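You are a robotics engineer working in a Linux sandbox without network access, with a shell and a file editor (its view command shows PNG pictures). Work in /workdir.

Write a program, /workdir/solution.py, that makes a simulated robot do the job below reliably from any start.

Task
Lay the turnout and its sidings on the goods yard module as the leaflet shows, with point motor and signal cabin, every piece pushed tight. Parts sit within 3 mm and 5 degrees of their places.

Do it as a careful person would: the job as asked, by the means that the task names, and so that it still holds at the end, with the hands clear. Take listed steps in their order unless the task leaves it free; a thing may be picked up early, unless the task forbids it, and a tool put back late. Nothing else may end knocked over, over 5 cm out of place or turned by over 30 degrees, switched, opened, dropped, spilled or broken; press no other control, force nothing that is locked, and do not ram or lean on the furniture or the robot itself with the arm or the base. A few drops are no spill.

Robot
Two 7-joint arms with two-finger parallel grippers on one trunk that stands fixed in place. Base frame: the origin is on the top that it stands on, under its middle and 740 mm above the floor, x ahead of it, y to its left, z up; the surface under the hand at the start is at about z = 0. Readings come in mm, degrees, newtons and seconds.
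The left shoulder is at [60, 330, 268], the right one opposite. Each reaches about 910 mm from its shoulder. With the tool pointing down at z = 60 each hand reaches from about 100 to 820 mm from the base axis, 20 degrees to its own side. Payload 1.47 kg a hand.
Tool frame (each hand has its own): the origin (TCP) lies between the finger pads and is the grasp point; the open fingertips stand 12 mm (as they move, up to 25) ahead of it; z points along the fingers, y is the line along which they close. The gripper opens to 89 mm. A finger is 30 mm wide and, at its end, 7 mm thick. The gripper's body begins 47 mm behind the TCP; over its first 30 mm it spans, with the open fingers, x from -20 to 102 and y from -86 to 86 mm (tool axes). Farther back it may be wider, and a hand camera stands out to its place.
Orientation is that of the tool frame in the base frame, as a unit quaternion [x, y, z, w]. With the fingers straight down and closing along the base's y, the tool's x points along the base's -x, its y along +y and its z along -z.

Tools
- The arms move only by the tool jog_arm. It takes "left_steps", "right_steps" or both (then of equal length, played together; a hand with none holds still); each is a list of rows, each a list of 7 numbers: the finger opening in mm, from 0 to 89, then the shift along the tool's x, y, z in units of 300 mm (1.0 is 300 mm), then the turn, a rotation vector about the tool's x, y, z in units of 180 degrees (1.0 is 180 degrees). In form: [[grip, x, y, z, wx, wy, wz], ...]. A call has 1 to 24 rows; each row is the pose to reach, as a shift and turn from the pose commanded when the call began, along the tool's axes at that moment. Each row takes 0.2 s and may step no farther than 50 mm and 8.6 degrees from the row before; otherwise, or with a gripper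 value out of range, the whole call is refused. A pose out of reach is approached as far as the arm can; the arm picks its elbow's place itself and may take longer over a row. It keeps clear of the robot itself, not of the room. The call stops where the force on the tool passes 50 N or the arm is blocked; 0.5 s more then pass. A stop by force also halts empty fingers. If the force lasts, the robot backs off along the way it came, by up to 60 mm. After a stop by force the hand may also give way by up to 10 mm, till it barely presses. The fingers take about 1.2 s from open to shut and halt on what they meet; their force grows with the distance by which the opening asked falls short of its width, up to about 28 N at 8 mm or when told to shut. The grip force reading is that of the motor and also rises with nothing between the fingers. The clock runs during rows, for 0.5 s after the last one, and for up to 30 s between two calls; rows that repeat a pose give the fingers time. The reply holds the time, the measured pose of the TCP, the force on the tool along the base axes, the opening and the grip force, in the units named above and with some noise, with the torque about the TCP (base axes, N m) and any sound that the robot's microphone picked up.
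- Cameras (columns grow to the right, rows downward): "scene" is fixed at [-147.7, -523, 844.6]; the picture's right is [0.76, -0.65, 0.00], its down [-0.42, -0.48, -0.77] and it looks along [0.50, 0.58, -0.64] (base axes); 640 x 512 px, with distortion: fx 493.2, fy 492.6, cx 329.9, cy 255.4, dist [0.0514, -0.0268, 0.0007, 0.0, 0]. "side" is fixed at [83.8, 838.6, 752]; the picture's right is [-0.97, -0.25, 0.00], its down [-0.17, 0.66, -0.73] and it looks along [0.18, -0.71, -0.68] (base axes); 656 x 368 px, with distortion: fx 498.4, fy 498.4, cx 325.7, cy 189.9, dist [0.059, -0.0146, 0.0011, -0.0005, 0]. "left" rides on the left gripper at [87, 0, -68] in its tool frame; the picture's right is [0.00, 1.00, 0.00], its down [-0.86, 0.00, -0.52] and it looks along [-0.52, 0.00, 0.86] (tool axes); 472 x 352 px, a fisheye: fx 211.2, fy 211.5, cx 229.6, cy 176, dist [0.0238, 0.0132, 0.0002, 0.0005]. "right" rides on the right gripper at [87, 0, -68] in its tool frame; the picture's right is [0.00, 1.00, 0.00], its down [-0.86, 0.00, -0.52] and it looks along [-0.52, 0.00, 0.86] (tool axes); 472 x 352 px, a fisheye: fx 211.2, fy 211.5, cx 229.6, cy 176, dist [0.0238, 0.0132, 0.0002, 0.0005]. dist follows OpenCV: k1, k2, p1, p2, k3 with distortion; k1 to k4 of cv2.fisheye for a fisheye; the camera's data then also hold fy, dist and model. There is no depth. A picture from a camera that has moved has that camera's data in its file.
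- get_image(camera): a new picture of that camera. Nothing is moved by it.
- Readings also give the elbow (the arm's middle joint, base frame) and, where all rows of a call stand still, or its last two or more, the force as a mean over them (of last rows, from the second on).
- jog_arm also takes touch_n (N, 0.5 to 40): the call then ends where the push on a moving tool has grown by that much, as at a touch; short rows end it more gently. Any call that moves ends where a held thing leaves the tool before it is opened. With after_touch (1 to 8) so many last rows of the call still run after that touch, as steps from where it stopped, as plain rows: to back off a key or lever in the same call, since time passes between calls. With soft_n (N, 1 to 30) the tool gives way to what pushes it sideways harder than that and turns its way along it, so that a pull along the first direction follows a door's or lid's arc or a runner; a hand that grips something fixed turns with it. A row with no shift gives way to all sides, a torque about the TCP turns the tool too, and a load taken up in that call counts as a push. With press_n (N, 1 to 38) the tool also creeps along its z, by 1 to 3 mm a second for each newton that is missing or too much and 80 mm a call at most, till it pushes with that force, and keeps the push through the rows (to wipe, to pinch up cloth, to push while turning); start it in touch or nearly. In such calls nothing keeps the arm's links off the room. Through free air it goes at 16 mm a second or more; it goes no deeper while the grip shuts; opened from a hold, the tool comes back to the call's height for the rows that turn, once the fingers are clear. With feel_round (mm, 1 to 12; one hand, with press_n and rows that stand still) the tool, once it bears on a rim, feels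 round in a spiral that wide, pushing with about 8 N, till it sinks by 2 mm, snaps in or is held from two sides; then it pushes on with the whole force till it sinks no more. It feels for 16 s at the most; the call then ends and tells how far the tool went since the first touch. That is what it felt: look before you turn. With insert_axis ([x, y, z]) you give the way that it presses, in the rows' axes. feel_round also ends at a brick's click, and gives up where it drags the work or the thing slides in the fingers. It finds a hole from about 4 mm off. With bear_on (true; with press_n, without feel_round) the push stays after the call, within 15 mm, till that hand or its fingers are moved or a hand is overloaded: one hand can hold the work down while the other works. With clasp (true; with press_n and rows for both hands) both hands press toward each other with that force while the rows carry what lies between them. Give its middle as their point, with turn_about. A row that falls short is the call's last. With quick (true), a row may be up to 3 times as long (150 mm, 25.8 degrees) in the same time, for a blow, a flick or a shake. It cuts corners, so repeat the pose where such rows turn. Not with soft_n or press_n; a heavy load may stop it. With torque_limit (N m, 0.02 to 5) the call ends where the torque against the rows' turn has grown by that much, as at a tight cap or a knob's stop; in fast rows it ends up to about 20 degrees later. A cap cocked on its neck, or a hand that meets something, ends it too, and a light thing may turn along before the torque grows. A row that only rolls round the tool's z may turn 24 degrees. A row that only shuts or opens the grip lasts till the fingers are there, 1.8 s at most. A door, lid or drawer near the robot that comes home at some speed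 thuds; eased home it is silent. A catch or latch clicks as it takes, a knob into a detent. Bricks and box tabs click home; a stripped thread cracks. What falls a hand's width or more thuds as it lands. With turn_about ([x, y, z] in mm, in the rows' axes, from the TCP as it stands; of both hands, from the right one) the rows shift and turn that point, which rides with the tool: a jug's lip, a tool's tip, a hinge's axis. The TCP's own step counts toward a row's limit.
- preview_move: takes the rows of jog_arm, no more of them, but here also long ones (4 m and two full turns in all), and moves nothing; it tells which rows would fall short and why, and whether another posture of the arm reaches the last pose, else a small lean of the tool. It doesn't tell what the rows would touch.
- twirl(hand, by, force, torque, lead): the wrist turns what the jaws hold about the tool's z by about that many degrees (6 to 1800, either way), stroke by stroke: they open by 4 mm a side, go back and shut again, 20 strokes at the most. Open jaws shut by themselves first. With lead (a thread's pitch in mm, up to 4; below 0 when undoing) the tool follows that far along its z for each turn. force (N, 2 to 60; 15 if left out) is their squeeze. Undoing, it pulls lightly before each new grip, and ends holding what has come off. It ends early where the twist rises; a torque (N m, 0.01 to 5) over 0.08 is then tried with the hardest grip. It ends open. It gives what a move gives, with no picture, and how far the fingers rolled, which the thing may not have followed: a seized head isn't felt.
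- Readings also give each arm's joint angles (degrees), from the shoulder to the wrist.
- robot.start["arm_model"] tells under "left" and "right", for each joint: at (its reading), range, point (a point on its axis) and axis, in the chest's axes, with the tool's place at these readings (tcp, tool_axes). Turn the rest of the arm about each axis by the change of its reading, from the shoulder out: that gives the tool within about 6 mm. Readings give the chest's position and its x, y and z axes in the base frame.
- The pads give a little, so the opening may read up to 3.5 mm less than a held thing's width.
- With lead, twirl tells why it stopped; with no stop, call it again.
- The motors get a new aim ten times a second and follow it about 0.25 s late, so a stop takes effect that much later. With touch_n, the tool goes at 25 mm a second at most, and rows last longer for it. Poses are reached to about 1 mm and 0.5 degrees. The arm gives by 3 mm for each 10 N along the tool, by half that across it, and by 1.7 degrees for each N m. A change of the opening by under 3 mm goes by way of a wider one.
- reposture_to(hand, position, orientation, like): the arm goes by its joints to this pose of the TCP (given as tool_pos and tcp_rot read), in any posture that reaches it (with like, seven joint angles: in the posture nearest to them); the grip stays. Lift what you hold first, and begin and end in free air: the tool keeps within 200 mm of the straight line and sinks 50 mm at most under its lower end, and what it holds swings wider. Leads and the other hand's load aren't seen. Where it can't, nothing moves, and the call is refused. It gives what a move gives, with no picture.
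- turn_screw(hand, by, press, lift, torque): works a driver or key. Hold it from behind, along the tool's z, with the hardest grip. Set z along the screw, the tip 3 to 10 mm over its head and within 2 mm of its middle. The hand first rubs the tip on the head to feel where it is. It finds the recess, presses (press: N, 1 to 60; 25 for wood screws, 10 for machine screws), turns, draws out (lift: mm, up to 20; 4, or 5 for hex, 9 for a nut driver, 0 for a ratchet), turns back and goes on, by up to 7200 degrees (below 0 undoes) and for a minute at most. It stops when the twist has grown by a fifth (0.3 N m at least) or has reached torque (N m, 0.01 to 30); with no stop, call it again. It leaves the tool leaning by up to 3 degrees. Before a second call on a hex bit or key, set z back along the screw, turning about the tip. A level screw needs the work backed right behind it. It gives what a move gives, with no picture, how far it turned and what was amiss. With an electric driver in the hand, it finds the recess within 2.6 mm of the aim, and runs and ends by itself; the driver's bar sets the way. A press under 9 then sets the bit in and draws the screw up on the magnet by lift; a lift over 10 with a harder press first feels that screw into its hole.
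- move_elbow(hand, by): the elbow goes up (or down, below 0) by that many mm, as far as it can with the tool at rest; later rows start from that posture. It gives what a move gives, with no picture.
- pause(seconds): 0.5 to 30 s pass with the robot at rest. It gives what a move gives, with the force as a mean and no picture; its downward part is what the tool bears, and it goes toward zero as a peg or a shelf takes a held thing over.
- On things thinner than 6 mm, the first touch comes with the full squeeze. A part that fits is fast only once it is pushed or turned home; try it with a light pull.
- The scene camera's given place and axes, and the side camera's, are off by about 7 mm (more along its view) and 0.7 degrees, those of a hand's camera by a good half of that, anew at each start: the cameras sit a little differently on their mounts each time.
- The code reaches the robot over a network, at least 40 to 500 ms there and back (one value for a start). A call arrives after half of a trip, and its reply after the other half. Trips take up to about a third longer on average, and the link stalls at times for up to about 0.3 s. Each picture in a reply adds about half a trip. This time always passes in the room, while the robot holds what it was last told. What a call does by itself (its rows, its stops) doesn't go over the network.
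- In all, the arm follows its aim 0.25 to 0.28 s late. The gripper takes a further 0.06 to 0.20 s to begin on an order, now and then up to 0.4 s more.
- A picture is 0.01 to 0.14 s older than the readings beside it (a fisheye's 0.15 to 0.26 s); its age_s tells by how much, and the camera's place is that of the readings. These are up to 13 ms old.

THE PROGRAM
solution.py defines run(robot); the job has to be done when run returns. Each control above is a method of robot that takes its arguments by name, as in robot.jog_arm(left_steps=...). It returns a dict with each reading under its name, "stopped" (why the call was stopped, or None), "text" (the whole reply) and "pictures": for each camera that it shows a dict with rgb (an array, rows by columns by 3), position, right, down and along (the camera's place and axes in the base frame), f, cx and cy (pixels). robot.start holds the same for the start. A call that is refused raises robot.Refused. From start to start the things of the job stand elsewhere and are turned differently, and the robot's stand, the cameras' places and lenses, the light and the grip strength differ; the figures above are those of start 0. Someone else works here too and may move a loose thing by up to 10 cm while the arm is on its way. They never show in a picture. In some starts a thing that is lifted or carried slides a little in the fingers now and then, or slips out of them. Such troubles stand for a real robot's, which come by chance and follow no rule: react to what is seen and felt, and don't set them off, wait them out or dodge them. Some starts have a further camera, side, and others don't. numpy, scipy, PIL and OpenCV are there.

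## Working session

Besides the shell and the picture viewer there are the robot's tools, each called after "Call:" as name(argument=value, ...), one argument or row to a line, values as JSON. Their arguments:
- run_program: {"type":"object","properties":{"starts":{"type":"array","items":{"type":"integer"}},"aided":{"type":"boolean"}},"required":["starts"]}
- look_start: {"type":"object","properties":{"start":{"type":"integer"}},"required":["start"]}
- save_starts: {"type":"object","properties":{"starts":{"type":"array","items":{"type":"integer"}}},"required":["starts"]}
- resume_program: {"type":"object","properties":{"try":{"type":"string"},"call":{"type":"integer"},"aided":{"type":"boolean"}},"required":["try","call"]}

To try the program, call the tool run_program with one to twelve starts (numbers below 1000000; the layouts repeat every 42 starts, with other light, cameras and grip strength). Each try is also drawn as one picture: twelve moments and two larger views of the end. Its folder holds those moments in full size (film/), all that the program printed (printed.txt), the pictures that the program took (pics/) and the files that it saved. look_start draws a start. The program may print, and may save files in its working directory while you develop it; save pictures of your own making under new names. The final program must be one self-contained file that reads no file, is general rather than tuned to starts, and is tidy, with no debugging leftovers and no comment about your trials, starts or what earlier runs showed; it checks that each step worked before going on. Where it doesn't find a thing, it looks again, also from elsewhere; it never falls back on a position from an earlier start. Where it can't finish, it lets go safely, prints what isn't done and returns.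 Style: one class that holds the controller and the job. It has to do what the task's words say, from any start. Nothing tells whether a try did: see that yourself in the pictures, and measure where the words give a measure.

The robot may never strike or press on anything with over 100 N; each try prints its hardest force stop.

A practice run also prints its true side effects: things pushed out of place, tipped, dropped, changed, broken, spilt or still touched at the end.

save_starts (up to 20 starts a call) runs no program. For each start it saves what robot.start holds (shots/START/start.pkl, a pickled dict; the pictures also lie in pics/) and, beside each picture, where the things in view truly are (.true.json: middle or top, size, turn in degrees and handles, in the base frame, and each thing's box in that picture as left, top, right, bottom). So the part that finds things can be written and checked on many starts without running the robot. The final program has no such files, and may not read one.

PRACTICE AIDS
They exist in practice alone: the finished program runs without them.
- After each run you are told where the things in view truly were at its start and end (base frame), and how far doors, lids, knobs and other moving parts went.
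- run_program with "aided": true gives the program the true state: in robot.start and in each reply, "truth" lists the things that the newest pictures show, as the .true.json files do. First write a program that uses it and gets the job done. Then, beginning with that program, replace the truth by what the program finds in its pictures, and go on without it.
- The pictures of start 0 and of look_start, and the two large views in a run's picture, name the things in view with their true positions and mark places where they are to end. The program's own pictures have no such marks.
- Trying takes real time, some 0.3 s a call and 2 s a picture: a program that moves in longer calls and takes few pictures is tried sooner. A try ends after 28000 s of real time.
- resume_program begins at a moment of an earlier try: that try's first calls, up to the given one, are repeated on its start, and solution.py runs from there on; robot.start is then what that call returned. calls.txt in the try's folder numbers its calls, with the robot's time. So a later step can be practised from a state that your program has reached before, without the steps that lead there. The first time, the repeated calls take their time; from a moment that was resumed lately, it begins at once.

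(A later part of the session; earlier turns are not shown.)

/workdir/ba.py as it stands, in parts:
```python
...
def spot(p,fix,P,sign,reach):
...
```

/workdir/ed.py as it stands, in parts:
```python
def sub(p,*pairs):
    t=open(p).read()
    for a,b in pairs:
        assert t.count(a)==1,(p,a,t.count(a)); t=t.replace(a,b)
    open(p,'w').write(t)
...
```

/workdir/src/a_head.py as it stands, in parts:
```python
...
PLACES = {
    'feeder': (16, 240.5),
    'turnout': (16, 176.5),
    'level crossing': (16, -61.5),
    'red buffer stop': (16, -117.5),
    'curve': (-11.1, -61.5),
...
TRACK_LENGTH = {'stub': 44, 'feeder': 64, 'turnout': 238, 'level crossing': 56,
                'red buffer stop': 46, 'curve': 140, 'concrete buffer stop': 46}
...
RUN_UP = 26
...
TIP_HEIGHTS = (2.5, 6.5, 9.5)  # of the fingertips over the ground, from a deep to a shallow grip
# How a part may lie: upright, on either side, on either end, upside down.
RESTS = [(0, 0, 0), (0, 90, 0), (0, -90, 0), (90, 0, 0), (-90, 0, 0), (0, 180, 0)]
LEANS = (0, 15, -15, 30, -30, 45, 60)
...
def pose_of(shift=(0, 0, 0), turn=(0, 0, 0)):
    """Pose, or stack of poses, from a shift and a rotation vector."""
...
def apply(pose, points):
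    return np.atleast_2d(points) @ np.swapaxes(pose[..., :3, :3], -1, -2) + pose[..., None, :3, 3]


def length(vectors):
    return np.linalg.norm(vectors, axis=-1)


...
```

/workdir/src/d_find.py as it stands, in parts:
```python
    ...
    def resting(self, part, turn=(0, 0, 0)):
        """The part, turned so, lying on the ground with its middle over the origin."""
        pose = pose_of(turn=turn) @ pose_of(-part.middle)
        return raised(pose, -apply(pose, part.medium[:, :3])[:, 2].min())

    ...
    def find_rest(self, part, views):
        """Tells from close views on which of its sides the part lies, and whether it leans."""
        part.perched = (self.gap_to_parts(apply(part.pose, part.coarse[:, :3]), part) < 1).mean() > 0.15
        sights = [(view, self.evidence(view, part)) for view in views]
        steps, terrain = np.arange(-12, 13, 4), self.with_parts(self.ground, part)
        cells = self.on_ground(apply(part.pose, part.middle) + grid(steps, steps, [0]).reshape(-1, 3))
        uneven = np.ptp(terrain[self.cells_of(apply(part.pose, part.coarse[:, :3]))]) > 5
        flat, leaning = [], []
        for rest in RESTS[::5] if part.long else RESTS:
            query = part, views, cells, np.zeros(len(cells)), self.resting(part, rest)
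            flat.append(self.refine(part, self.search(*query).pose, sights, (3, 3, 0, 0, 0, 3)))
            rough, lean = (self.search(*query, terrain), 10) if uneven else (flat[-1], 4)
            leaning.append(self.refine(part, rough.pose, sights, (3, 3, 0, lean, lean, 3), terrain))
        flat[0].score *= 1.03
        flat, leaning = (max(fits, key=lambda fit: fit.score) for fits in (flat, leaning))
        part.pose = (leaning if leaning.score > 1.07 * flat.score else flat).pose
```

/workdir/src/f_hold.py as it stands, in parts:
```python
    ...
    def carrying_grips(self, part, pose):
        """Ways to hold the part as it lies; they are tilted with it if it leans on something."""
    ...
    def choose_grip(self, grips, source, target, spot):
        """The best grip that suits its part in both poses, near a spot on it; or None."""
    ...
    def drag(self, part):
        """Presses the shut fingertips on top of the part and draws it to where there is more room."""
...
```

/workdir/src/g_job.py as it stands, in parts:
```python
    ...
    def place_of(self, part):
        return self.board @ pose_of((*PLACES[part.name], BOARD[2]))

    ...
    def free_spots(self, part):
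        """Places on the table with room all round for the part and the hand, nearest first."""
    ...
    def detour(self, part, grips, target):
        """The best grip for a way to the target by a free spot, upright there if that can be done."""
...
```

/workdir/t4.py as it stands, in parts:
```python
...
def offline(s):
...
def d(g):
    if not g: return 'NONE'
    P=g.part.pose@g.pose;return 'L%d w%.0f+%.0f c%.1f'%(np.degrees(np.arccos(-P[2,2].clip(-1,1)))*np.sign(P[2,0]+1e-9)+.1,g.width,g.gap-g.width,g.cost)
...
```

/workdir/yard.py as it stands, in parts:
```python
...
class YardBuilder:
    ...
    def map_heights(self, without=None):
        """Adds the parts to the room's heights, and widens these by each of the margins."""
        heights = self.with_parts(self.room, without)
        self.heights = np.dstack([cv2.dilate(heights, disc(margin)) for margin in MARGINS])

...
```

```bash
cd /workdir; cat src/e_arm.py src/f_hold.py
```

```text
    # ---------------------------------------------------------------- reach and clearance

    def forward(self, joints):
        """Tool poses for rows of joint angles, with each joint's point and axis."""
        turns = pose_of(turn=self.arm.axes * (joints - self.arm.at)[..., None])
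        turns[..., :3, 3] = self.arm.points - apply(turns, self.arm.points[:, None])[..., 0, :]
        chain = np.stack(list(itertools.accumulate(np.swapaxes(turns, 0, 1), np.matmul)), 1)
        return (chain[:, -1] @ self.arm.tool, apply(chain, self.arm.points[:, None])[..., 0, :],
                (chain[..., :3, :3] @ self.arm.axes[..., None])[..., 0])

    def solve(self, poses, joints, reserve=3):
        """Joint angles near the given ones that reach the poses, and how awkward they are."""
        low, high = self.arm.range.T
        joints = np.broadcast_to(joints, (len(poses), 7)).astype(float)
        tool, _, axes = self.forward(joints)
        roll = np.linalg.inv(tool) @ poses
        joints[:, 6] += np.sign(axes[0, 6] @ tool[0, :3, 2]) * np.degrees(
            np.arctan2(roll[:, 1, 0] - roll[:, 0, 1], roll[:, 0, 0] + roll[:, 1, 1]))
        for _ in range(14):
            tool, points, axes = self.forward(joints)
            miss = np.c_[(poses - tool)[:, :3, 3], 300 * np.radians(turn_of(poses @ np.linalg.inv(tool)))]
            slopes = np.concatenate([np.cross(axes, tool[:, None, :3, 3] - points), 300 * axes], 2)
            damped = np.swapaxes(slopes, 1, 2) @ slopes + 100 * np.eye(6)
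            step = np.degrees(slopes @ np.linalg.solve(damped, miss[..., None]))[..., 0]
            joints += step / np.maximum(abs(step).max(1, keepdims=True) / 25, 1)
            joints[:, :6] = np.clip(joints, low, high)[:, :6]
        joints[:, 6] = (joints[:, 6] + 180) % 360 - 180
        slack = np.minimum(joints - low, high - joints)
        awkward = ((joints[:, 2] / 70) ** 2 + (joints[:, 4] / 80) ** 2
                   + (np.maximum(1 - slack / (20, 20, 20, 10, 20, 20, 25), 0) ** 2).sum(1) * 4)
        return joints, np.where((length(miss) < 0.5) & (slack.min(1) >= reserve), awkward, np.inf)

    def all_postures(self, poses):
        """Joint angles for each pose from several places of the elbow, the least awkward first."""
        x, y, _ = (apply(poses, [0, 0, -250])[:, 0] - self.arm.points[0]).T
        bearing = self.arm.axes[0, 2] * np.degrees(np.arctan2(y, x))
        seeds = np.array([(-swing, -10 - abs(swing) / 2, swing, 140, 0, 50, 0)
                          for swing in (0, 25, -25, 50, -50)])
        seeds = seeds + np.multiply.outer(bearing, np.eye(7)[:1])
        joints, awkward = self.solve(poses.repeat(5, 0), seeds.reshape(-1, 7))
        order = awkward.reshape(-1, 5).argsort(1) + 5 * np.arange(len(poses))[:, None]
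        return joints[order], awkward[order]

    def postures(self, poses):
        joints, awkward = self.all_postures(poses)
        return joints[:, 0], awkward[:, 0]

    @staticmethod
    def cells_of(points):
        cells = np.clip(points[..., :2] - MAP_CORNER, 0, MAP_SIZE - 1).astype(int)
        return cells[..., 0], cells[..., 1]

    def map_room(self):
        """Heights of all but the parts; leaflet and bottles get all the room they may take."""
        x, y = np.ix_(*map(np.arange, MAP_CORNER + 0.5, MAP_CORNER + MAP_SIZE))
        if self.board is None:
            room = self.ground = np.full(MAP_SIZE, 120, np.uint8)
        else:
            across, along = (a * x + b * y + c for a, b, _, c in np.linalg.inv(self.board)[:2])
            self.ground = np.uint8(BOARD[2] * ((abs(across) < BOARD[0]) & (abs(along) < BOARD[1])))
            room = np.maximum(self.ground, 2 * (across - BOARD[0] - 5))
            room = np.maximum(room, 100 * (along > BOARD[1] + 60))
        if self.clutter is not None:
            clutter = np.zeros(MAP_SIZE, np.uint8)
            clutter[self.cells_of(self.clutter)] = CLUTTER_HEIGHT
            room = np.maximum(room, cv2.dilate(clutter, disc(4)))
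        for post, radius in zip(self.posts, (POST_RADIUS, POST_RADIUS, IDLE_ARM_RADIUS)):
            room = np.maximum(room, 255 * (np.hypot(x - post[0], y - post[1]) < radius))
        self.room = np.uint8(np.minimum(room, 255))
        self.map_heights()

    def with_parts(self, heights, without):
        """A height map with the known parts, but for one, added to it."""
        heights, points = heights.copy(), self.others(without)
        np.maximum.at(heights, self.cells_of(points), np.uint8(np.maximum(points[:, 2] + 0.5, 0)))
        return heights

    def map_heights(self, without=None):
        """Adds the parts to the room's heights, and widens these by each of the margins."""
        heights = self.with_parts(self.room, without)
        self.heights = np.dstack([cv2.dilate(heights, disc(margin)) for margin in MARGINS])

    def outline(self, opening, load=None):
        """Points all over the hand, and over the part in a grip, in the tool's frame."""
        boxes = self.finger_boxes(opening) + HAND_BOXES
        points = [fill(box, step) for box, step in zip(boxes, [4] * 4 + [8] * 4 + [12, 12, 20])]
        if load:
            points.append(apply(np.linalg.inv(load.pose), load.part.medium[::3, :3]))
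        return np.vstack(points)

    def clearance(self, poses, outline):
        """For each pose, the number of margins that the outline keeps."""
        points = apply(poses, outline)
        above = np.minimum(points[..., 2:] - 1, 254) > self.heights[self.cells_of(points)]
        return above.all(-2).sum(-1)

    def routes(self, start, joints, goal, outline):
        """Safe and low ways to the goal: first the direct one, then wider round the posts.

        A way leads straight up and out, by the joints to the goal's side, then in and down.
        """
        floors = np.arange(25, 300, 15)
        ends = np.array([raised(pose, np.maximum(floors - apply(pose, outline)[:, 2].min(), 0))
                         for pose in (start, goal)])
        needed = max(self.clearance(ends[:, -1], outline).min(), 1)
        (best, *others), awkward = (rows[0] for rows in self.all_postures(goal[None]))
        others = [other for other, cost in zip(others, awkward[1:])
                  if cost < awkward[0] + 2 and abs(other - best).max() > 90]
        bows = ((0, 0), (60, 0), (120, 1), (60, 5))
        for (out, lowest), posture in itertools.product(bows, [best, *others[:1]]):
            outward = pose_of(np.linspace(0, (out, 0, 0), out // 10 + 1))
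            firsts, first_costs = self.solve(outward[-1] @ ends[0], joints, reserve=-5)
            lasts, last_costs = self.solve(outward[-1] @ ends[1], posture)
            for index in lowest + np.flatnonzero(np.isfinite(last_costs[lowest:])):
                up, over = ends[:, index]
                if np.isfinite(first_costs[index]) or distance(outward[-1] @ up, start) < 1:
                    swing = self.forward(np.linspace(firsts[index], lasts[index], 90))[0]
                    path = np.concatenate([outward @ up, swing, outward[::-1] @ over])
                    if self.clearance(raised(path, -CLEARANCE), outline).min() >= needed:
                        yield SimpleNamespace(leave=[up, outward[-1] @ up], joints=lasts[index],
                                              enter=[outward[-1] @ over, over, goal],
                                              floor=floors[index], path=path)
                        break

    # ---------------------------------------------------------------- moving the arm

    def tool(self):
        turn = Rotation.from_quat(self.readings['left_tcp_rot']).as_rotvec(degrees=True)
        return pose_of(self.readings['left_tool_pos'], turn)

    def listen(self, reply):
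        """Counts the joints that were heard to snap shut or to pop open."""
        sounds = ' '.join(line for line in reply['text'].splitlines() if line.startswith('heard'))
        self.snaps += sounds.count('snap')
        self.pops += sounds.count('pop')
        return reply

    def act(self, control, **arguments):
        """Calls one of the robot's controls, and tells whether that call ran to its end."""
        try:
            self.readings = self.listen(getattr(self.robot, control)(**arguments))
        except self.robot.Refused:
            return False
        if self.held and self.readings['left_opening'] < self.held.opening - 3:
            grip, self.held, self.aim = self.held, None, self.tool()
            grip.part.pose = self.aim @ np.linalg.inv(grip.pose)
            raise Trouble(f'the {grip.part.name} slipped out of the fingers')
        return not self.readings['stopped'] and 'out of reach' not in self.readings['text']

    def arrive(self, pose):
        """Takes a pose as the commanded one if the tool is there, and tells whether it is."""
        there = distance(self.tool(), pose) <= 6
        self.aim = pose if there else self.tool()
        return there

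    def move(self, pose, step=30, **options):
        """Goes to a pose in a straight line, and tells whether it got there."""
        change = np.linalg.inv(self.aim) @ pose
        shift, turn = change[:3, 3], turn_of(change)
        if length(shift) + length(turn) < 0.05:
            return True
        count = min(int(max(length(shift) / step, length(turn) / 4)) + 1, 24)
        rows = np.outer(np.arange(1, count + 1) / count, [*shift / 300, *turn / 180]).tolist()
        if self.act('jog_arm', left_steps=[[self.opening, *row] for row in rows], **options):
            return self.arrive(pose)
        share = (np.linalg.inv(self.aim) @ self.tool())[:3, 3] @ shift / (shift @ shift + 1e-9)
        self.arrive(self.aim @ pose_of(share * shift, share * turn))
        return distance(self.tool(), pose) <= 2

    def set_fingers(self, opening):
        self.opening = float(np.clip(opening, 0, 89))
        self.act('jog_arm', left_steps=[[self.opening, 0, 0, 0, 0, 0, 0]])

    def reposture(self, hand, pose, joints):
        return self.act('reposture_to', hand=hand, position=pose[:3, 3].tolist(),
                        orientation=Rotation.from_matrix(pose[:3, :3]).as_quat().tolist(),
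                        like=list(map(float, joints)))

    def travel(self, goal):
        """Goes up, over and down to a pose as low as is safe, and tells whether it got there."""
        outline = self.outline(self.readings['left_opening'], self.held)
        for route in self.routes(self.aim, self.readings['left_joint angles'], goal, outline):
            if not all(map(self.move, route.leave)):
                return False
            if self.reposture('left', route.enter[0], route.joints):
                return self.arrive(route.enter[0]) and all(map(self.move, route.enter))
            if not (self.arrive(route.leave[1]) and self.move(route.leave[0])):
                return False
        return False

    def glide(self, goal):
        """Carries the held part to a pose, just above what is under it so that it cannot fall far."""
        outline = self.outline(self.readings['left_opening'], self.held)
        route = next(self.routes(self.aim, self.readings['left_joint angles'], goal, outline), None)
        if not route:
            return False
        points, steps = apply(route.path, outline), np.linalg.inv(route.path[:-1]) @ route.path[1:]
        under = self.heights[self.cells_of(points)][..., -1]
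        lifts = (under * (under < 255) - points[..., 2]).max(1) + CLEARANCE
        lifts[-1] = max(lifts[-1], goal[2, 3] - route.path[-1, 2, 3])
        run = np.r_[0, np.cumsum(np.maximum(length(steps[:, :3, 3]), 3 * length(turn_of(steps))))]
        path = raised(route.path, (lifts - 0.7 * abs(run - run[:, None])).max(1))
        path = path[[*np.unique(run // 12, return_index=True)[1], -1]]
        joints = self.readings['left_joint angles']
        for pose in path:
            joints, awkward = self.solve(pose[None], joints)
            if awkward[0] > 6:
                return False
        if not self.move(path[0], step=15):
            return False
        for poses in np.array_split(path[1:], len(path) // 20 + 1):
            changes = np.linalg.inv(self.aim) @ poses
            rows = np.c_[changes[:, :3, 3] / 300, turn_of(changes) / 180].tolist()
            done = self.act('jog_arm', left_steps=[[self.opening, *row] for row in rows])
            if not self.arrive(poses[-1] if done else self.tool()) or not done:
                return False
        return self.move(goal, step=15)

    def look(self):
        self.act('pause', seconds=0.5)
        picture = self.listen(self.robot.get_image(camera='left'))['pictures']['left']
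        return self.make_view(picture['rgb'], self.tool(), self.readings['left_opening'])

    def look_from(self, stands):
        """Views from those places of the camera, each with its yaw, that the arm can get to."""
        poses = [pose_of(place) @ pointing(yaw, 10) @ pose_of(-self.mount[:3, 3]) for place, yaw in stands]
        return [self.look() for pose in poses if self.travel(pose)]

    def look_at(self, part, side):
        """A close view of the part, as nearly as may be from above one of its long sides."""
        points, middle = apply(part.pose, part.coarse[::4, :3]), apply(part.pose, part.middle)[0]
        slants = grid(*[np.linspace(-0.6, 0.6, 5)] * 2, [1]).reshape(-1, 3)
        eyes = middle + slants / length(slants)[:, None] * (215 if part.long else 175)
        tools = pointing(*grid(np.arange(0, 360, 30), (-20, 0, 20, 40)).reshape(-1, 2).T)
        poses = (pose_of(eyes)[:, None] @ tools @ pose_of(-self.mount[:3, 3])).reshape(-1, 4, 4)
        seen = apply(np.linalg.inv(poses @ self.mount), points)
        seen = seen[..., :2] / length(seen)[..., None]
        hidden = ((abs(seen[..., 0]) > 0.7) | (seen[..., 1] > 0.15) | (seen[..., 1] < -0.66)).mean(1)
        across = min(part.pose[:3, :3:2].T, key=lambda axis: abs(axis[2]))
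        wanted = (0.55 * side * across - slants)[:, :2]
        cramped = np.maximum(180 - poses[:, 0, 3], 0) / 50
        cost = 10 * hidden + 3 * length(wanted).repeat(len(tools)) + cramped
        best = np.argsort(cost)[:400]
        hand = np.vstack([self.outline(opening)[::5] for opening in (25, 55, 89)])
        best = best[self.clearance(raised(poses[best], -20), hand) == len(MARGINS)][:150]
        joints, awkward = self.postures(poses[best])
        cost = cost[best] + awkward + abs(joints - self.readings['left_joint angles']).max(1) / 150
        for index in np.argsort(cost)[:min(8, np.isfinite(cost).sum())]:
            if self.travel(poses[best[index]]):
                return self.look()
        raise Trouble(f'found no place from which to look at the {part.name}')

    # ---------------------------------------------------------------- holding the parts

    def grip_at(self, part, tips, lean, shallow):
        """The grip with the fingertips at this pose in the part's frame, or None if it is poor."""
        points = apply(np.linalg.inv(tips), part.medium[:, :3])
        x, y, z = points.T
        between = y[(abs(x) < 17) & (z < 1)]
        if len(between) == 0 or np.ptp(between) > 78 or ((z < -62) & (x > -45) & (x < 112)).any():
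            return None
        on_pads = (abs(x) < 14) & (z < -1) & (z > -36)
        sides = [points[on_pads & (abs(y - edge) < 0.8)] for edge in (between.min(), between.max())]
        if min(map(len, sides)) < 2:
            return None
        centres = np.array([side.mean(0) for side in sides])
        contact = min(length(np.ptp(side, axis=0)) for side in sides)
        if contact < 11 or abs(centres[0, 0] - centres[1, 0]) > contact / 2:
            return None
        width = np.ptp(between)
        pose = tips @ pose_of((0, between.min() + width / 2, -self.fingertip(width)))
        return SimpleNamespace(part=part, pose=pose, width=width,
                               centre=apply(tips, centres.mean(0))[0],
                               weakness=30 / contact + abs(lean) / 40 + shallow ** 2 / 23)

    def grips_along(self, part, pose, stations, floors):
        """Grips at frames on the ground under the part, with each lean and height of the tips."""
        grips = []
        for station, lean, floor in itertools.product(stations, LEANS, floors):
            tips = raised(station @ pointing(0, lean), floor + 15 * abs(np.sin(np.radians(lean))))
            grips.append(self.grip_at(part, np.linalg.inv(pose) @ tips, lean, floor - min(floors)))
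        return [grip for grip in grips if grip]

    def carrying_grips(self, part, pose):
        """Ways to hold the part as it lies; they are tilted with it if it leans on something."""
        tilt = np.cross(upward(pose), (0, 0, 1))
        level = pose_of(turn=np.degrees(tilt / np.sinc(np.arcsin(length(tilt)) / np.pi))) @ pose
        points, middle = apply(level, part.medium[:, :3]), apply(level, part.middle)[0]
        x, y, _ = min(level[:3, :3].T, key=lambda axis: abs(axis[2]))
        step, bends = (8, np.linspace(0, BRANCH_SLOPE, 3)) if part.long else (4, [0])
        stations = []
        for quarter, bend in itertools.product(range(4), bends):
            heading = yawed(np.degrees(np.arctan2(y, x) - bend) + 90 * quarter)
            run = (points - middle) @ heading[:3, 0]
            stations += [pose_of((*middle[:2], points[:, 2].min())) @ heading @ pose_of((along, 0, 0))
                         for along in step * np.arange(run.min() // step, run.max() // step + 2)]
        floors = {max(height, np.ptp(points[:, 2]) - 28) for height in TIP_HEIGHTS}
        return self.grips_along(part, level, stations, floors)

    def pushing_grips(self, part):
        """Grips that lie square across a track piece."""
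        stations = []
        for run in range(16, 48 if part.name == 'turnout' else TRACK_LENGTH[part.name] - 8, 8):
            before, middle, after = self.track_middle(part.name, run + np.array([-1, 0, 1]))
            heading = np.degrees(np.arctan((after - before) / 2)) if part.name == 'curve' else 0
            stations += [part.pose @ pose_of((middle, -run, 0), (0, 0, heading + turn))
                         for turn in (-90, 90)]
        return self.grips_along(part, part.pose, stations, TIP_HEIGHTS[:2])

    def choose_grip(self, grips, source, target, spot):
        """The best grip that suits its part in both poses, near a spot on it; or None."""
        options = []
        for grip in grips:
            poses, outline = np.array([source, target]) @ grip.pose, self.outline(grip.width + 5)
            room = self.clearance(poses, outline).min()
            if room:
                berth = length(apply(poses, outline)[..., None, :2] - self.posts[:, :2]).min()
                room = np.clip(np.searchsorted(MARGINS, berth - POST_BERTH), 1, room)
                cramped = (3, 1, 0.2, 0)[room - 1] + 2 * max(POST_BERTH - berth, 0)
                failed = sum(distance(pose, other) < 15 for pose in poses for other in self.failures)
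                off = length((grip.centre - spot)[:2]) / (25 if grip.part.long else 6)
                options.append(SimpleNamespace(
                    **vars(grip), target=target, gap=grip.width + (5, 6, 9, 14)[room - 1],
                    poses=np.concatenate([poses, raised(poses, [HOVER, 22])]),
                    cost=grip.weakness + cramped + off + 2 * failed))
        options = sorted(options, key=lambda grip: grip.cost)[:200]
        if not options:
            return None
        joints, awkward = self.postures(np.concatenate([grip.poses for grip in options]))
        for grip, rows, costs in zip(options, joints.reshape(-1, 4, 7), awkward.reshape(-1, 4)):
            grip.joints = rows[0]
            grip.cost += costs.sum() / 2 + abs(rows[0] - rows[1]).max() / 200
        best = SimpleNamespace(cost=np.inf)
        for grip in sorted(options, key=lambda grip: grip.cost):
            if grip.cost < best.cost and distance(source, target) > 2 * RUN_UP:
                outline = self.outline(grip.width, grip)
                route = next(self.routes(grip.poses[0], grip.joints, grip.poses[3], outline), None)
                grip.cost += max(route.floor - 55, 0) / 30 if route else np.inf
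            best = min(best, grip, key=lambda grip: grip.cost)
        return best if best.cost < np.inf else None

    def grasp(self, grip):
        """Takes hold of a part after a last look at it."""
        part = grip.part
        self.map_heights()
        self.failures.append(part.pose @ grip.pose)
        self.set_fingers(grip.gap)
        if not self.travel(pose_of(HOVER * upward(part.pose)) @ part.pose @ grip.pose):
            raise Trouble(f'found no way to the {part.name}')
        view, before, earlier = self.look(), part.pose, part.views
        self.sight(part, [view])
        if earlier and distance(before, part.pose) < 4:
            self.sight(part, earlier + [view])
        pose = part.pose @ grip.pose
        self.move(pose_of(40 * upward(part.pose)) @ pose)
        if not self.move(pose, step=3, touch_n=4):
            raise Trouble(f'the fingers did not get down to the {part.name}')
        self.set_fingers(grip.width - 10)
        if abs(self.readings['left_opening'] - grip.width + 1) > 4:
            raise Trouble(f'the fingers did not close on the {part.name} as expected')
        self.failures.pop()
        miss = np.linalg.inv(pose) @ self.tool()
        grip.pose = grip.pose @ pose_of(miss[:3, 3] * (1, 0, 1), turn_of(miss) * (0, 1, 0))
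        self.held, grip.opening = grip, self.readings['left_opening']
        self.map_heights(without=part)

    def release(self, target):
        """Opens the fingers and lifts them clear of the part, which then rests at the target."""
        grip, self.held = self.held, None
        miss = self.tool()[:3, 3] - (target @ grip.pose)[:3, 3]
        grip.part.pose = pose_of(miss * (1, 1, 0)) @ target
        grip.part.views, grip.part.perched = [], False
        self.set_fingers(grip.gap)
        self.move(raised(self.aim, HOVER))
        self.map_heights()

    def bring_over(self, target):
        """Carries the held part to a little above the target."""
        pose = target @ self.held.pose
        if not (self.glide(raised(pose, 22)) or self.travel(raised(pose, 22))):
            self.failures.append(pose)
            raise Trouble(f'found no way to carry the {self.held.part.name}')

    def set_down(self, target):
        self.bring_over(target)
        self.move(raised(target @ self.held.pose, -4), step=1.2, touch_n=3)
        self.release(target)

    def drag(self, part):
        """Presses the shut fingertips on top of the part and draws it to where there is more room."""
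        points, middle = apply(part.pose, part.medium[:, :3]), apply(part.pose, part.middle)[0]
        pulls = yawed(np.arange(0, 360, 30))[:, :3, 0] * 36
        room = self.clearance(raised(pose_of(np.linspace(pulls / 4, pulls, 4)), 4), points)
        pull = pulls[((room.sum(0) + 20 * room.all(0)) * 100 - pulls[:, 0]).argmax()]
        top = points[length(points[:, :2] - middle[:2]) < 15, 2].max() + self.fingertip(0)
        starts = pose_of((*middle[:2], top)) @ pointing(np.arange(0, 360, 15), 0)
        poses = np.array([starts, pose_of(pull) @ starts])
        cost = self.postures(poses.reshape(-1, 4, 4))[1].reshape(2, -1).sum(0)
        cost[self.clearance(poses, self.outline(0)).min(0) == 0] = np.inf
        self.map_heights()
        self.set_fingers(0)
        start = starts[cost.argmin()]
        if cost.min() == np.inf or not self.travel(raised(start, 20)):
            raise Trouble(f'found no grip on the {part.name}')
        self.move(raised(start, -10), step=1.5, touch_n=3)
        self.move(pose_of(pull) @ self.aim, step=2, press_n=6)
        self.aim = self.tool()
        self.move(raised(self.aim, HOVER))
        part.pose = pose_of(pull) @ part.pose
        self.map_heights()

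    def let_go(self):
        """Lowers whatever is in the fingers till it touches, opens them and draws the hand clear."""
        self.held = None
        self.act('pause', seconds=1)
        if self.readings['left_opening'] > self.opening + 3:
            lowest = apply(self.aim, self.outline(self.readings['left_opening']))[:, 2].min()
            self.move(raised(self.aim, -lowest), step=2, touch_n=3)
        self.set_fingers(self.readings['left_opening'] + 5)
        self.move(raised(self.aim, np.clip(130 - self.aim[2, 3], 0, 2 * HOVER)))
        self.move(pose_of((np.clip(230 - self.aim[0, 3], 0, 2 * HOVER), 0, 0)) @ self.aim)
```

```bash
cd /workdir; cat src/g_job.py; cat tail.py dev.py x3.py build.py
```

```text
    # ---------------------------------------------------------------- the job

    def place_of(self, part):
        return self.board @ pose_of((*PLACES[part.name], BOARD[2]))

    def survey(self, attempt):
        """Views of the whole work top, from somewhere else with each attempt."""
        self.set_fingers(89)
        x, z = ((290, 300), (250, 270), (330, 280))[attempt % 3]
        views = self.look_from([((x, y, z), -90) for y in np.linspace(720, -60, 7)])
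        if len(views) < 4:
            raise Trouble('the work top could not be surveyed')
        return views

    def find_module(self):
        """Finds the board, and gives the survey in which it was found."""
        for attempt in range(3):
            self.board = None
            self.map_room()
            views = self.survey(attempt)
            self.find_table_tint(views)
            if not self.find_board(views):
                continue
            self.map_room()
            close = self.look_from([(apply(self.board, (0, y, 220))[0], yaw) for y, yaw in BOARD_STANDS])
            if self.calibrate(views + close):
                self.parts['stub'].pose = self.board @ pose_of(STUB)
                self.parts['stub'].seated = True
                return views
        raise Trouble('the board was not found')

    def free_spots(self, part):
        """Places on the table with room all round for the part and the hand, nearest first."""
        spots = grid(np.arange(-110, -260, -25), np.arange(-280, 281, 25), [0]).reshape(-1, 3)
        spots = apply(self.board, spots)
        spots = spots[length(spots[:, None] - self.posts).min(1) > 210]
        reach = length((part.coarse[:, :3] - part.middle)[:, :2]).max()
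        around = fill(((-45, -reach - 20, 5), (45, reach + 20, 5)), 8)
        spots = spots[self.clearance(pose_of(spots), around) > 1]
        return spots[np.argsort(length(spots - part.pose[:3, 3]))]

    def detour(self, part, grips, target):
        """The best grip for a way to the target by a free spot, upright there if that can be done."""
        spots, best = self.free_spots(part), None
        for lying in (self.resting(part, rest) for rest in RESTS[:3]):
            stops = [pose_of(spot, (0, 0, yaw)) @ lying for spot in spots[::len(spots) // 4 + 1]
                     for yaw in ((0, 180) if part.long else range(0, 360, 90))]
            options = [self.choose_grip(grips, part.pose, stop, part.middle) for stop in stops]
            later_grips = self.carrying_grips(part, lying)
            for grip in sorted(filter(None, options), key=lambda grip: grip.cost):
                if not best or grip.cost + 2 < best.cost:
                    later = self.choose_grip(later_grips, grip.target, target, part.middle)
                    grip.cost += later.cost if later else 20
                    best = min(best or grip, grip, key=lambda grip: grip.cost)
            if best:
                break
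        return best

    def take(self, part, target):
        """Grasps the part so that it can go to the target, after moving it aside if need be."""
        for moves in range(4):
            self.map_heights(without=part)
            grips = self.carrying_grips(part, part.pose)
            grip = self.choose_grip(grips, part.pose, target, part.middle)
            aside = None
            if not grip or grip.cost > 6 and not moves:
                aside = self.detour(part, grips, target)
            if grip and (not aside or grip.cost < aside.cost):
                return self.grasp(grip)
            if aside:
                self.grasp(aside)
                self.set_down(aside.target)
            else:
                self.drag(part)
            self.examine(part, unsure=True)
        raise Trouble(f'found no grip on the {part.name}')

    def push_home(self, part):
        """Slides a track piece that lies short of its place onto the one before it."""
        place, snaps = self.place_of(part), self.snaps
        slope = BRANCH_SLOPE if part.name == 'curve' else 0
        forward = (place @ yawed(-np.degrees(np.arctan(slope))))[:3, :3]

        def shifted(across, along):
            return pose_of(forward @ (across, along, 0)) @ place @ self.held.pose

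        def offset():
            return (self.tool() - shifted(0, 0))[:3, 3] @ forward

        self.map_heights(without=part)
        grip = self.choose_grip(self.pushing_grips(part), part.pose, place, np.array([0, -24, 0]))
        if not grip:
            raise Trouble(f'found no grip for pushing the {part.name}')
        self.grasp(grip)
        for across in (0, 1.5, -1.5, 3, -3):
            if self.snaps == snaps and offset()[1] < 3.5 - PIN_LENGTH:
                self.move(shifted(across, -PIN_LENGTH - 4), step=4, touch_n=10)
                self.move(shifted(across, 12), step=1, touch_n=10)
        if offset()[1] > 3.5 - PIN_LENGTH:
            if abs(offset()[0]) > 1:
                self.move(shifted(0, offset()[1] + 0.7), step=1)
            if self.snaps == snaps:
                self.move(shifted(0, offset()[1] + 10), step=0.5, touch_n=15)
        self.release(place)
        return self.snaps > snaps

    def lay_track(self, part):
        """Sets a track piece down short of its place, and pushes it home from there."""
        slope = BRANCH_SLOPE if part.name == 'curve' else 0
        run_up = self.place_of(part) @ pose_of((-slope * RUN_UP, -RUN_UP, 0))
        miss = np.linalg.inv(run_up) @ part.pose
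        (across, along, _), turn = miss[:3, 3], length(turn_of(miss))
        if abs(across - slope * along) > 6 or not -20 < along < RUN_UP + 4 or turn > 8:
            self.take(part, run_up)
            self.set_down(run_up)
        return self.push_home(part)

    def peg_down(self, part):
        """Presses the point motor or the signal cabin onto its pegs, or sets it down beside them."""
        place = self.place_of(part)
        self.take(part, place)
        self.bring_over(place)
        snaps, pose = self.snaps, place @ self.held.pose
        self.move(raised(pose, 9), step=4, touch_n=3)
        self.move(raised(pose, -7), step=1, touch_n=10)
        if self.snaps == snaps:
            self.act('jog_arm', left_steps=[[self.opening, 0, 0, 0, 0, 0, 0]] * 2, press_n=15,
                     feel_round=4, insert_axis=(-self.aim[2, :3]).tolist())
            self.aim = self.tool()
        if self.snaps == snaps:
            self.set_down(place @ pose_of((0, -55, 0)))
            return False
        self.release(place)
        return True

    def examine(self, part, unsure):
        """Looks at the part from both sides, to tell just how it lies."""
        views = [self.look_at(part, side) for side in (-1, 1)]
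        if unsure:
            self.find_rest(part, views)
        self.sight(part, views, flips=(0, 180))
        if np.mean([self.crowding(view, part, part.pose) for view in views]) > 0.45:
            raise Trouble(f'something else was taken for the {part.name}')

    def offset_of(self, part):
        """How far the part's middle is from its place, across and along the board, and its turn."""
        miss = np.linalg.inv(self.place_of(part)) @ part.pose
        return np.abs([*(apply(miss, part.middle)[0] - part.middle)[:2], length(turn_of(miss))])

    def fit(self, part, unsure):
        """Does one step of the leaflet, and checks it by ear and by eye."""
        self.examine(part, unsure or part.perched or part.pose[2, 2] < 0.9)
        if not unsure and any(self.has_gone(other, part.views) for other in self.parts.values()):
            raise Trouble('a part has been moved')
        part.snapped |= self.lay_track(part) if part.name in TRACK_LENGTH else self.peg_down(part)
        self.sight(part, [self.look()])
        if not part.snapped or (self.offset_of(part) > (3, 6, 4)).any():
            raise Trouble(f'the {part.name} did not snap into its place')
        part.pose, part.seated = self.place_of(part), True

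    def persist(self, part):
        """Fits the part; after any trouble it lets go, looks anew and tries again."""
        for attempt in range(ATTEMPTS):
            try:
                if attempt:
                    self.let_go()
                    self.find_parts(self.survey(attempt))
                if part.pose is None:
                    raise Trouble(f'the {part.name} was not found')
                return self.fit(part, unsure=attempt > 0)
            except Trouble as trouble:
                print(f'Looking again: {trouble}.')
        raise Trouble(f'the {part.name} could not be fitted')

    def close_joints(self):
        """Pushes the laid track home piece by piece, till each joint that popped is shut again."""
        for part in self.parts.values():
            if self.pops and part.snapped and part.name in TRACK_LENGTH:
                try:
                    self.sight(part, [self.look_at(part, -1)])
                    shut = self.push_home(part)
                    self.pops -= shut
                except Trouble as trouble:
                    print(f'Passing on: {trouble}.')
                    self.let_go()
                part.pose = self.place_of(part)

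    def inspect(self, tolerance):
        """Looks at both ends of the track and at the pegged parts, and unseats what is off."""
        for part in map(self.parts.get, LAST_CHECKS):
            try:
                self.examine(part, unsure=False)
                across = tolerance if part.name in TRACK_LENGTH else 3
                part.seated = (self.offset_of(part) < (across, 3, 5)).all()
            except Trouble:
                part.seated = False

    def build(self):
        """Takes the leaflet's steps in order, and goes over them till all is right."""
        parked = pose_of((190, -420, 440)) @ pointing(145, 0)
        self.reposture('right', parked, (-35, -45, 0, 130, 0, 85, 0))
        self.find_parts(self.find_module())
        for tolerance in (1.8, 2.4, 3):
            for part in self.parts.values():
                if not part.seated:
                    self.persist(part)
                    self.close_joints()
            self.inspect(tolerance)
            if all(part.seated for part in self.parts.values()):
                return

    def run(self):
        try:
            self.build()
        except Trouble as trouble:
            print(f'Giving up: {trouble}.')
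        self.let_go()
        missing = [name for name in PLACES if not self.parts[name].seated]
        missing += ['a joint that popped open'] * self.pops
        print(f'Not done: {", ".join(missing)}.' if missing else 'The goods yard is laid.')


def run(robot):
    YardBuilder(robot).run()


import pickle, time
np.set_printoptions(suppress=True, linewidth=200, precision=1)
class Dev(YardBuilder):
    def __init__(s, robot):
        s.shots = []; s.out = open('log.txt', 'w'); s.tag = ''
        super().__init__(robot)
        class Spy:
            Refused = robot.Refused
            def __getattr__(_, n):
                def call(**k):
                    try: return getattr(robot, n)(**k)
                    except robot.Refused as e: s.say('   ??', k.get('position') and np.round(k['position']), str(e)[:200]); raise
                return call
        s.robot = Spy()
    def say(s, *a): print(*a, file=s.out, flush=True)
    def act(s, control, **k):
        aim = s.aim.copy()
        if control == 'jog_arm': r = k['left_steps'][-1]; aim = aim @ pose_of(np.array(r[1:4]) * 300, np.array(r[4:]) * 180)
        old = s.readings
        try:
            ok = super().act(control, **k)
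            if s.readings is old: s.say('   !! refused', control)
            return ok
        except Trouble as t: s.say('   !!', t); raise
        finally:
            l = s.readings; snd = [t.replace('(left hand): the force on the tool changed by as much as was asked; the commanded pose now','')[:150] for t in l['text'].split('\n') if not t.startswith(('left_', 'right_', 'chest', 'clock', 'left joints'))]
            if control != 'pause' or snd: s.say('  ', control[:3], '%.0f' % l['clock'], {a: b for a, b in k.items() if a in ('touch_n', 'press_n')} or '', l['left_tool_pos'], (s.tool() - aim)[:3, 3] if control == 'jog_arm' else (np.array(k['like']) - l[k['hand'] + '_joint angles']).__abs__().max().round() if 'like' in k else '', np.round(l['left_joint angles']).astype(int), 'F', l['left_wrist_force'], 'o', l['left_opening'], snd or '')
    def make_view(s, rgb, tool, opening):
        s.shots.append(dict(rgb=rgb, tool=tool, opening=opening, tag=s.tag, held=s.held and (s.held.part.name, s.held.pose), poses={n: p.pose for n, p in s.parts.items()}))
        v = super().make_view(rgb, tool, opening); v.n = len(s.shots) - 1; return v
    def brief(s, p): return '%s(%.1f %.1f %.1f)' % (p.name[:3], *apply(p.pose, (p.fine[:, :3].min(0) + p.fine[:, :3].max(0)) / 2)[0, :2], np.degrees(np.arctan2(p.pose[1, 0], p.pose[0, 0]))) if p.pose is not None else p.name + ' NONE'
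    def find_parts(s, *a, **k):
        super().find_parts(*a, **k); s.say('FOUND board', s.board[:2, 3], turn_of(s.board)[2].round(2), *[s.brief(p) for p in s.parts.values() if not p.seated])
    def refine(s, part, pose, sights, *a, **k):
        f = super().refine(part, pose, sights, *a, **k)
        if not k.get('rough'):
            d = np.linalg.inv(pose) @ f.pose; e = np.linalg.inv(s.place_of(part)) @ f.pose
            s.say(' fit', part.name[:3], [v.n for v, _ in sights], 'q%.2f s%.0f' % (f.quality, f.score), 'd', apply(d, part.middle)[0] - part.middle, turn_of(d), *(('off', apply(e, part.middle)[0] - part.middle, turn_of(e)[2].round(1)) if length(e[:3, 3]) < 40 else ()))
        return f
    def grasp(s, g):
        part = g.part; P = part.pose @ g.pose; s.say('GRASP', s.brief(part), 'yaw %.0f' % np.degrees(np.arctan2(-P[0, 1], P[1, 1])), 'lean %.0f' % np.degrees(np.arctan2(P[2, 0], -P[2, 2])), 'w%.1f o%.1f cost%.1f' % (g.width, g.gap, g.cost), g.centre, 'to', g.target[:2, 3])
        super().grasp(g)
    def find_rest(s, part, views):
        super().find_rest(part, views); s.say('REST', part.pose[2, :3].round(2).tolist(), apply(part.pose, part.middle)[0], part.perched)
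    def drag(s, part):
        s.say('DRAG', s.brief(part)); super().drag(part); s.say(' dragged to', s.brief(part))
    def glide(s, goal):
        ok = super().glide(goal)
        if not ok: s.say('GLIDEFAIL')
        return ok
    def fit(s, part, unsure):
        s.tag = part.name; s.say('==', part.name)
        try: super().fit(part, unsure)
        except Trouble as t: s.say('TROUBLE', t); raise
    def inspect(s, tol):
        s.tag = 'inspect'; s.say('== inspect'); super().inspect(tol); s.say('OFFSETS', *[s.offset_of(s.parts[n]) for n in LAST_CHECKS])
def resumed(robot, s):
    now = robot.start; robot.start = pickle.load(open(f'/workdir/shots/{s}/start.pkl', 'rb'))
    b = Dev(robot); b.readings = now; b.aim = b.tool(); return b
def dump(b):
    import resource
    b.say('cpu', time.process_time(), resource.getrusage(0).ru_maxrss // 1000)
    pickle.dump(dict(shots=b.shots, lens={k: v for k, v in b.lens.items() if k != 'rgb'}, mount=b.mount, board=b.board, tint=b.table_tint), open('shots.pkl', 'wb'))
def run(robot):
    b = Dev(robot)
    try: b.run()
    finally: dump(b)
class Dropper(Dev):
    dropped = set()
    def act(s, control, **k):
        rows = k.get('left_steps', [])
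        if s.held and s.held.part.name not in s.dropped and __import__('sys')._getframe(1).f_code.co_name == 'glide':
            part = s.held.part; rnd = np.random.default_rng(int(abs(s.aim[1, 3]) * 1000)); R = np.array(rows)
            M = apply(s.aim @ pose_of(R[:, 1:4] * 300, R[:, 4:] * 180) @ np.linalg.inv(s.held.pose), part.middle)[:, 0]
            edge = M[:, 0] - (s.board[0, 3] - 62)
            bad = np.flatnonzero(((edge > -30) & (edge < 5)) | (s.gap_to_parts(M, part) < 12))
            if len(bad):
                s.dropped.add(part.name); i = rnd.choice(bad); g = s.held; s.held = None; s.opening = min(s.opening + 17, 89)
                rows = rows[:i + 1] + [[s.opening, *rows[i][1:]]] * 4
                super().act(control, left_steps=rows[-24:] if len(rows) <= 24 else rows[:24]); s.aim = s.tool(); part.pose = s.aim @ np.linalg.inv(g.pose)
                s.say('DROP', part.name, M[i])
                raise Trouble(f'dropped the {part.name}')
        return super().act(control, **k)
def run(robot):
    b = Dropper(robot)
    try: b.run()
    finally: dump(b)
import glob,sys,os
def source(extra=''):
    fs=sorted(glob.glob('/workdir/src/[a-y]_*.py'));t=open(fs[0]).read().replace('#COLOURS\n',open('/workdir/src/colours.txt').read())
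    return t+open('/workdir/src/class.txt').read()+''.join(open(f).read() for f in fs[1:])+extra
def load():
    import types;m=types.ModuleType('yard');open('/workdir/yard.py','w').write(source());exec(compile(source(),'/workdir/yard.py','exec'),m.__dict__);return m
if __name__=='__main__':
    open('/workdir/solution.py','w').write(source(''.join(open(f).read() for f in sys.argv[1:])))
```

```bash
cd /workdir; grep -E "^DRAG|dragged|^REST|heard|TROUBLE" runs/031_start13/log.txt | cut -c1-220 | tail -22; grep -n "thud" runs/031_start13/log.txt | tail -2 | cut -c1-400; cat t4.py mock.py | head -80
```

```text
REST [-0.0, 0.0, -1.0] [ 77.2 626.5  11.7] False
TROUBLE found no grip on the feeder
REST [-0.0, 0.0, -1.0] [ 77.5 626.4  11.7] False
DRAG fee(77.9 629.7 174.0)
 dragged to fee(46.7 611.7 174.0)
REST [-0.0, 0.0, -1.0] [ 51.9 610.5  11.7] False
DRAG fee(52.4 613.7 172.0)
 dragged to fee(16.4 613.7 172.0)
REST [-0.0, 0.0, -1.0] [ 25.7 611.5  11.7] False
DRAG fee(26.2 614.7 172.8)
 dragged to fee(-9.8 614.7 172.8)
REST [-0.0, 0.0, -1.0] [ -2.1 611.4  11.7] False
DRAG fee(-1.6 614.7 172.5)
 dragged to fee(-37.6 614.7 172.5)
REST [-0.0, 0.0, -1.0] [-28.2 611.9  11.7] False
TROUBLE found no grip on the feeder
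REST [-0.0, 0.0, -1.0] [-27.2 611.6  11.7] False
DRAG fee(-26.7 614.9 174.2)
   jog 1470  [-61.3, 613.7, 99.7] [ 1.8  0.4 -3.4] [-108  -19   -6  160   -3   39  114] F [0.0, 0.5, 0.2] o 0.0 ['heard: thud, thud', 'stops so far: 1, the hardest at 50 N']
 dragged to fee(-62.7 614.9 174.2)
REST [0.0, 0.0, 1.0] [-81.9 603.9   7.8] False
TROUBLE something else was taken for the feeder
644:   jog 1470  [-61.3, 613.7, 99.7] [ 1.8  0.4 -3.4] [-108  -19   -6  160   -3   39  114] F [0.0, 0.5, 0.2] o 0.0 ['heard: thud, thud', 'stops so far: 1, the hardest at 50 N']
# offline planning on the true layouts
from off import *
from lay import things
import types,sys
def offline(s):
    st=pickle.load(open(f'shots/{s}/start.pkl','rb'));r=types.SimpleNamespace(start=st)
    b=YardBuilder(r);L=things(s);T=truths(b,L)
    oil=[t['centre'] for t in L if t['name'].startswith('oil')]
    if oil: bx,by=(390 if oil[0][0]<415 else 440),oil[0][1]-84-285+0
    else:
        ab=[t['centre'] for t in L if 'footing' in t['name']];bx,by=440,max(a[1] for a in ab)+381
    b.board=pose_of((bx,by,0));b.parts['stub'].pose=b.board@pose_of(STUB)
    for n in PLACES: b.parts[n].pose=T[n]
    b.map_room();return b
def d(g):
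    if not g: return 'NONE'
    P=g.part.pose@g.pose;return 'L%d w%.0f+%.0f c%.1f'%(np.degrees(np.arccos(-P[2,2].clip(-1,1)))*np.sign(P[2,0]+1e-9)+.1,g.width,g.gap-g.width,g.cost)
if __name__=='__main__':
  for s in map(int,sys.argv[1:]):
    b=offline(s);out=[];t=time.time()
    for n in PLACES:
        p=b.parts[n];pl=b.place_of(p);tg=pl@pose_of((-RUN_UP/6*(n=='curve'),-RUN_UP,0)) if n in TRACK_LENGTH else pl
        b.map_heights(p);G=b.carrying_grips(p,p.pose);g=b.choose_grip(G,p.pose,tg,p.middle)
        if not g or g.cost>4.5:
            o=n[:3]+' '+d(g)
            if not g or g.cost>6: o+=' aside '+d(b.detour(p,G,tg))
            out.append(o)
        if n in TRACK_LENGTH:
            p.pose=tg;g=b.choose_grip(b.pushing_grips(p),p.pose,pl,np.array([0,-24,0]))
            if not g or s==0 or g.cost>6: out.append(n[:3]+' push '+d(g)+(' s%.0f'%g.centre[1] if g else ''))
        p.pose=pl
    print(s,'%.0fs'%(time.time()-t),' | '.join(out),flush=True)
# kinematic mock: planning only
from t4 import *
import random
class Mock(YardBuilder):
    def setj(s,j):
        T=s.forward(np.array([j],float))[0][0]
        s.readings=dict(s.readings);s.readings.update({'left_joint angles':list(j),'left_tool_pos':T[:3,3],'left_tcp_rot':Rot.from_matrix(T[:3,:3]).as_quat()})
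    def act(s,c,**k):
        if c=='jog_arm' and 'press_n' not in k:
            last=np.eye(4)
            for r in k['left_steps']:
                D=pose_of(np.array(r[1:4])*300,np.array(r[4:])*180);d=np.linalg.inv(last)@D;last=D
                if length(d[:3,3])>50 or length(turn_of(d))>8.6: s.log.append('STEP %.0f %.1f'%(length(d[:3,3]),length(turn_of(d))))
                j,_=s.solve((s.aim@D)[None],s.readings['left_joint angles']);s.setj(j[0]);s.rows+=1
                if not np.isfinite(_[0]): s.log.append('lim%s'%j.round());return False
        return True
    rows=0
    def move(s,pose,step=30,**o):
        if o.get('touch_n')==10:
            s.snaps+=1
            if s.held.part.name in TRACK_LENGTH: pose=s.place_of(s.held.part)@s.held.pose
        j,c=s.solve(pose[None],s.readings['left_joint angles'])
        if distance(s.forward(j)[0][0],pose)>1: s.log.append('REACH %s %s %s'%(sys._getframe(1).f_code.co_name,pose[:3,3].round(),j.round()));return False
        s.setj(j[0]);s.aim=pose;return True
    def reposture(s,h,pose,j):
        s.setj(j);s.high=max(s.high,pose[2,3] if s.held else 0);return True
    def travel(s,g):
        ok=super().travel(g)
        if not ok: s.log.append('noway %s from %s to %s'%(sys._getframe(1).f_code.co_name,s.aim[:3,3].round(),g[:3,3].round()))
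        return ok
    def set_fingers(s,o):
        s.opening=o;s.readings=dict(s.readings,left_opening=max(o,s.w))
    def grasp(s,g):
        s.w=g.width;s.cost=max(s.cost,g.cost)
        if distance(g.target,s.place_of(g.part))>40:s.log.append('aside %s %.1f'%(g.part.name[:3],g.cost))
        try: super().grasp(g)
        finally: s.w=0
    def look(s): return None
    def sight(s,*a,**k): pass
    def find_rest(s,*a): pass
    def crowding(s,*a): return 0
    def has_gone(s,*a): return False
    def find_parts(s,*a): s.map_room()
    def fit(s,p,unsure):
        try: super().fit(p,unsure)
        except Trouble as t: s.log.append(str(t));raise
def scatter(b,rnd,n):
    for name in rnd.sample(list(PLACES),n):
```

```bash
cd /workdir; sed -n 80,200p mock.py; cat ed.py; cat > e1.py <<'EOF'
from ed import *
sub('src/a_head.py',("""# How a part may lie: upright, on either side, on either end, upside down.
RESTS = [(0, 0, 0), (0, 90, 0), (0, -90, 0), (90, 0, 0), (-90, 0, 0), (0, 180, 0)]""",
"""# How a part may lie: upright, upside down, on either end, on either side.
RESTS = [(0, 0, 0), (0, 180, 0), (-90, 0, 0), (90, 0, 0), (0, 90, 0), (0, -90, 0)]"""))
sub('src/d_find.py',("RESTS[::5] if part.long else RESTS","RESTS[:2] if part.long else RESTS"))
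sub('src/g_job.py',("""        for lying in (self.resting(part, rest) for rest in RESTS[:3]):
""","""        for rest in RESTS[:1] + ([] if part.long else RESTS[3:]):
            lying = self.resting(part, rest)
"""),("""            if best:
                break
""","""            if best and best.cost < 20:
                break
"""),("self.drag(part)\n","self.drag(part, self.free_spots(part))\n"))
sub('src/f_hold.py',('''    def drag(self, part):
        """Presses the shut fingertips on top of the part and draws it to where there is more room."""''',
'''    def drag(self, part, spots):
        """Presses the shut fingertips on top of the part and draws it towards a free spot."""'''),
("""        pull = pulls[((room.sum(0) + 20 * room.all(0)) * 100 - pulls[:, 0]).argmax()]
""","""        rest_of_way = length((middle + pulls)[:, None] - spots).min(1, initial=1000)
        pull = pulls[((room.sum(0) + 20 * room.all(0)) * 10 - rest_of_way).argmax()]
"""))
sub('dev.py',("def drag(s, part):","def drag(s, part, spots):"),("super().drag(part)","super().drag(part, spots)"))
EOF
python e1.py
cat > t23.py <<'EOF'
# offline: how a fallen part gets back to its place
from t4 import *
b=offline(int(sys.argv[1]))
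keep={n:p.pose for n,p in b.parts.items()}
for n in PLACES: b.parts[n].pose=None
def side(P): return ['x','y','z'][abs(P[2,:3]).argmax()]+'+-'[int(P[2,abs(P[2,:3]).argmax()]<0)]
for n in sys.argv[2:]:
  p=b.parts[[k for k in PLACES if k.startswith(n)][0]];n=p.name
  pl=b.place_of(p);tg=pl@pose_of((-RUN_UP/6*(n=='curve'),-RUN_UP,0)) if n in TRACK_LENGTH else pl
  for rest in RESTS[1:]:
    for yaw in (10,130):
      p.pose=pose_of(apply(b.board,(-130,60,0))[0],(0,0,yaw))@b.resting(p,rest);out=[side(p.pose)];t=time.time()
      for moves in range(4):
        b.map_heights(p);G=b.carrying_grips(p,p.pose);g=b.choose_grip(G,p.pose,tg,p.middle);a=None
        if not g or g.cost>6 and not moves: a=b.detour(p,G,tg)
        if g and (not a or g.cost<a.cost): out.append('direct '+d(g));break
        if not a: out.append('NONE');break
        out.append('%s to %s'%(d(a),side(a.target)));p.pose=a.target
      print(n[:3],yaw,' | '.join(out),'%.0fs'%(time.time()-t),flush=True)
  p.pose=None
EOF
export OMP_NUM_THREADS=1; python t23.py 0 fee lev red > /tmp/a.txt & python t23.py 0 con poi sig > /tmp/b.txt; wait; cat /tmp/a.txt /tmp/b.txt
```

```text
def sub(p,*pairs):
    t=open(p).read()
    for a,b in pairs:
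        assert t.count(a)==1,(p,a,t.count(a)); t=t.replace(a,b)
    open(p,'w').write(t)
def between(p,a,b,new):
    t=open(p).read();i=t.index(a);j=t.index(b,i) if b else len(t);open(p,'w').write(t[:i]+new+t[j:])
Still running in the background as job /tmp/bash_jobs.1000/5f1cc55aaa21 (pid 27068).
```

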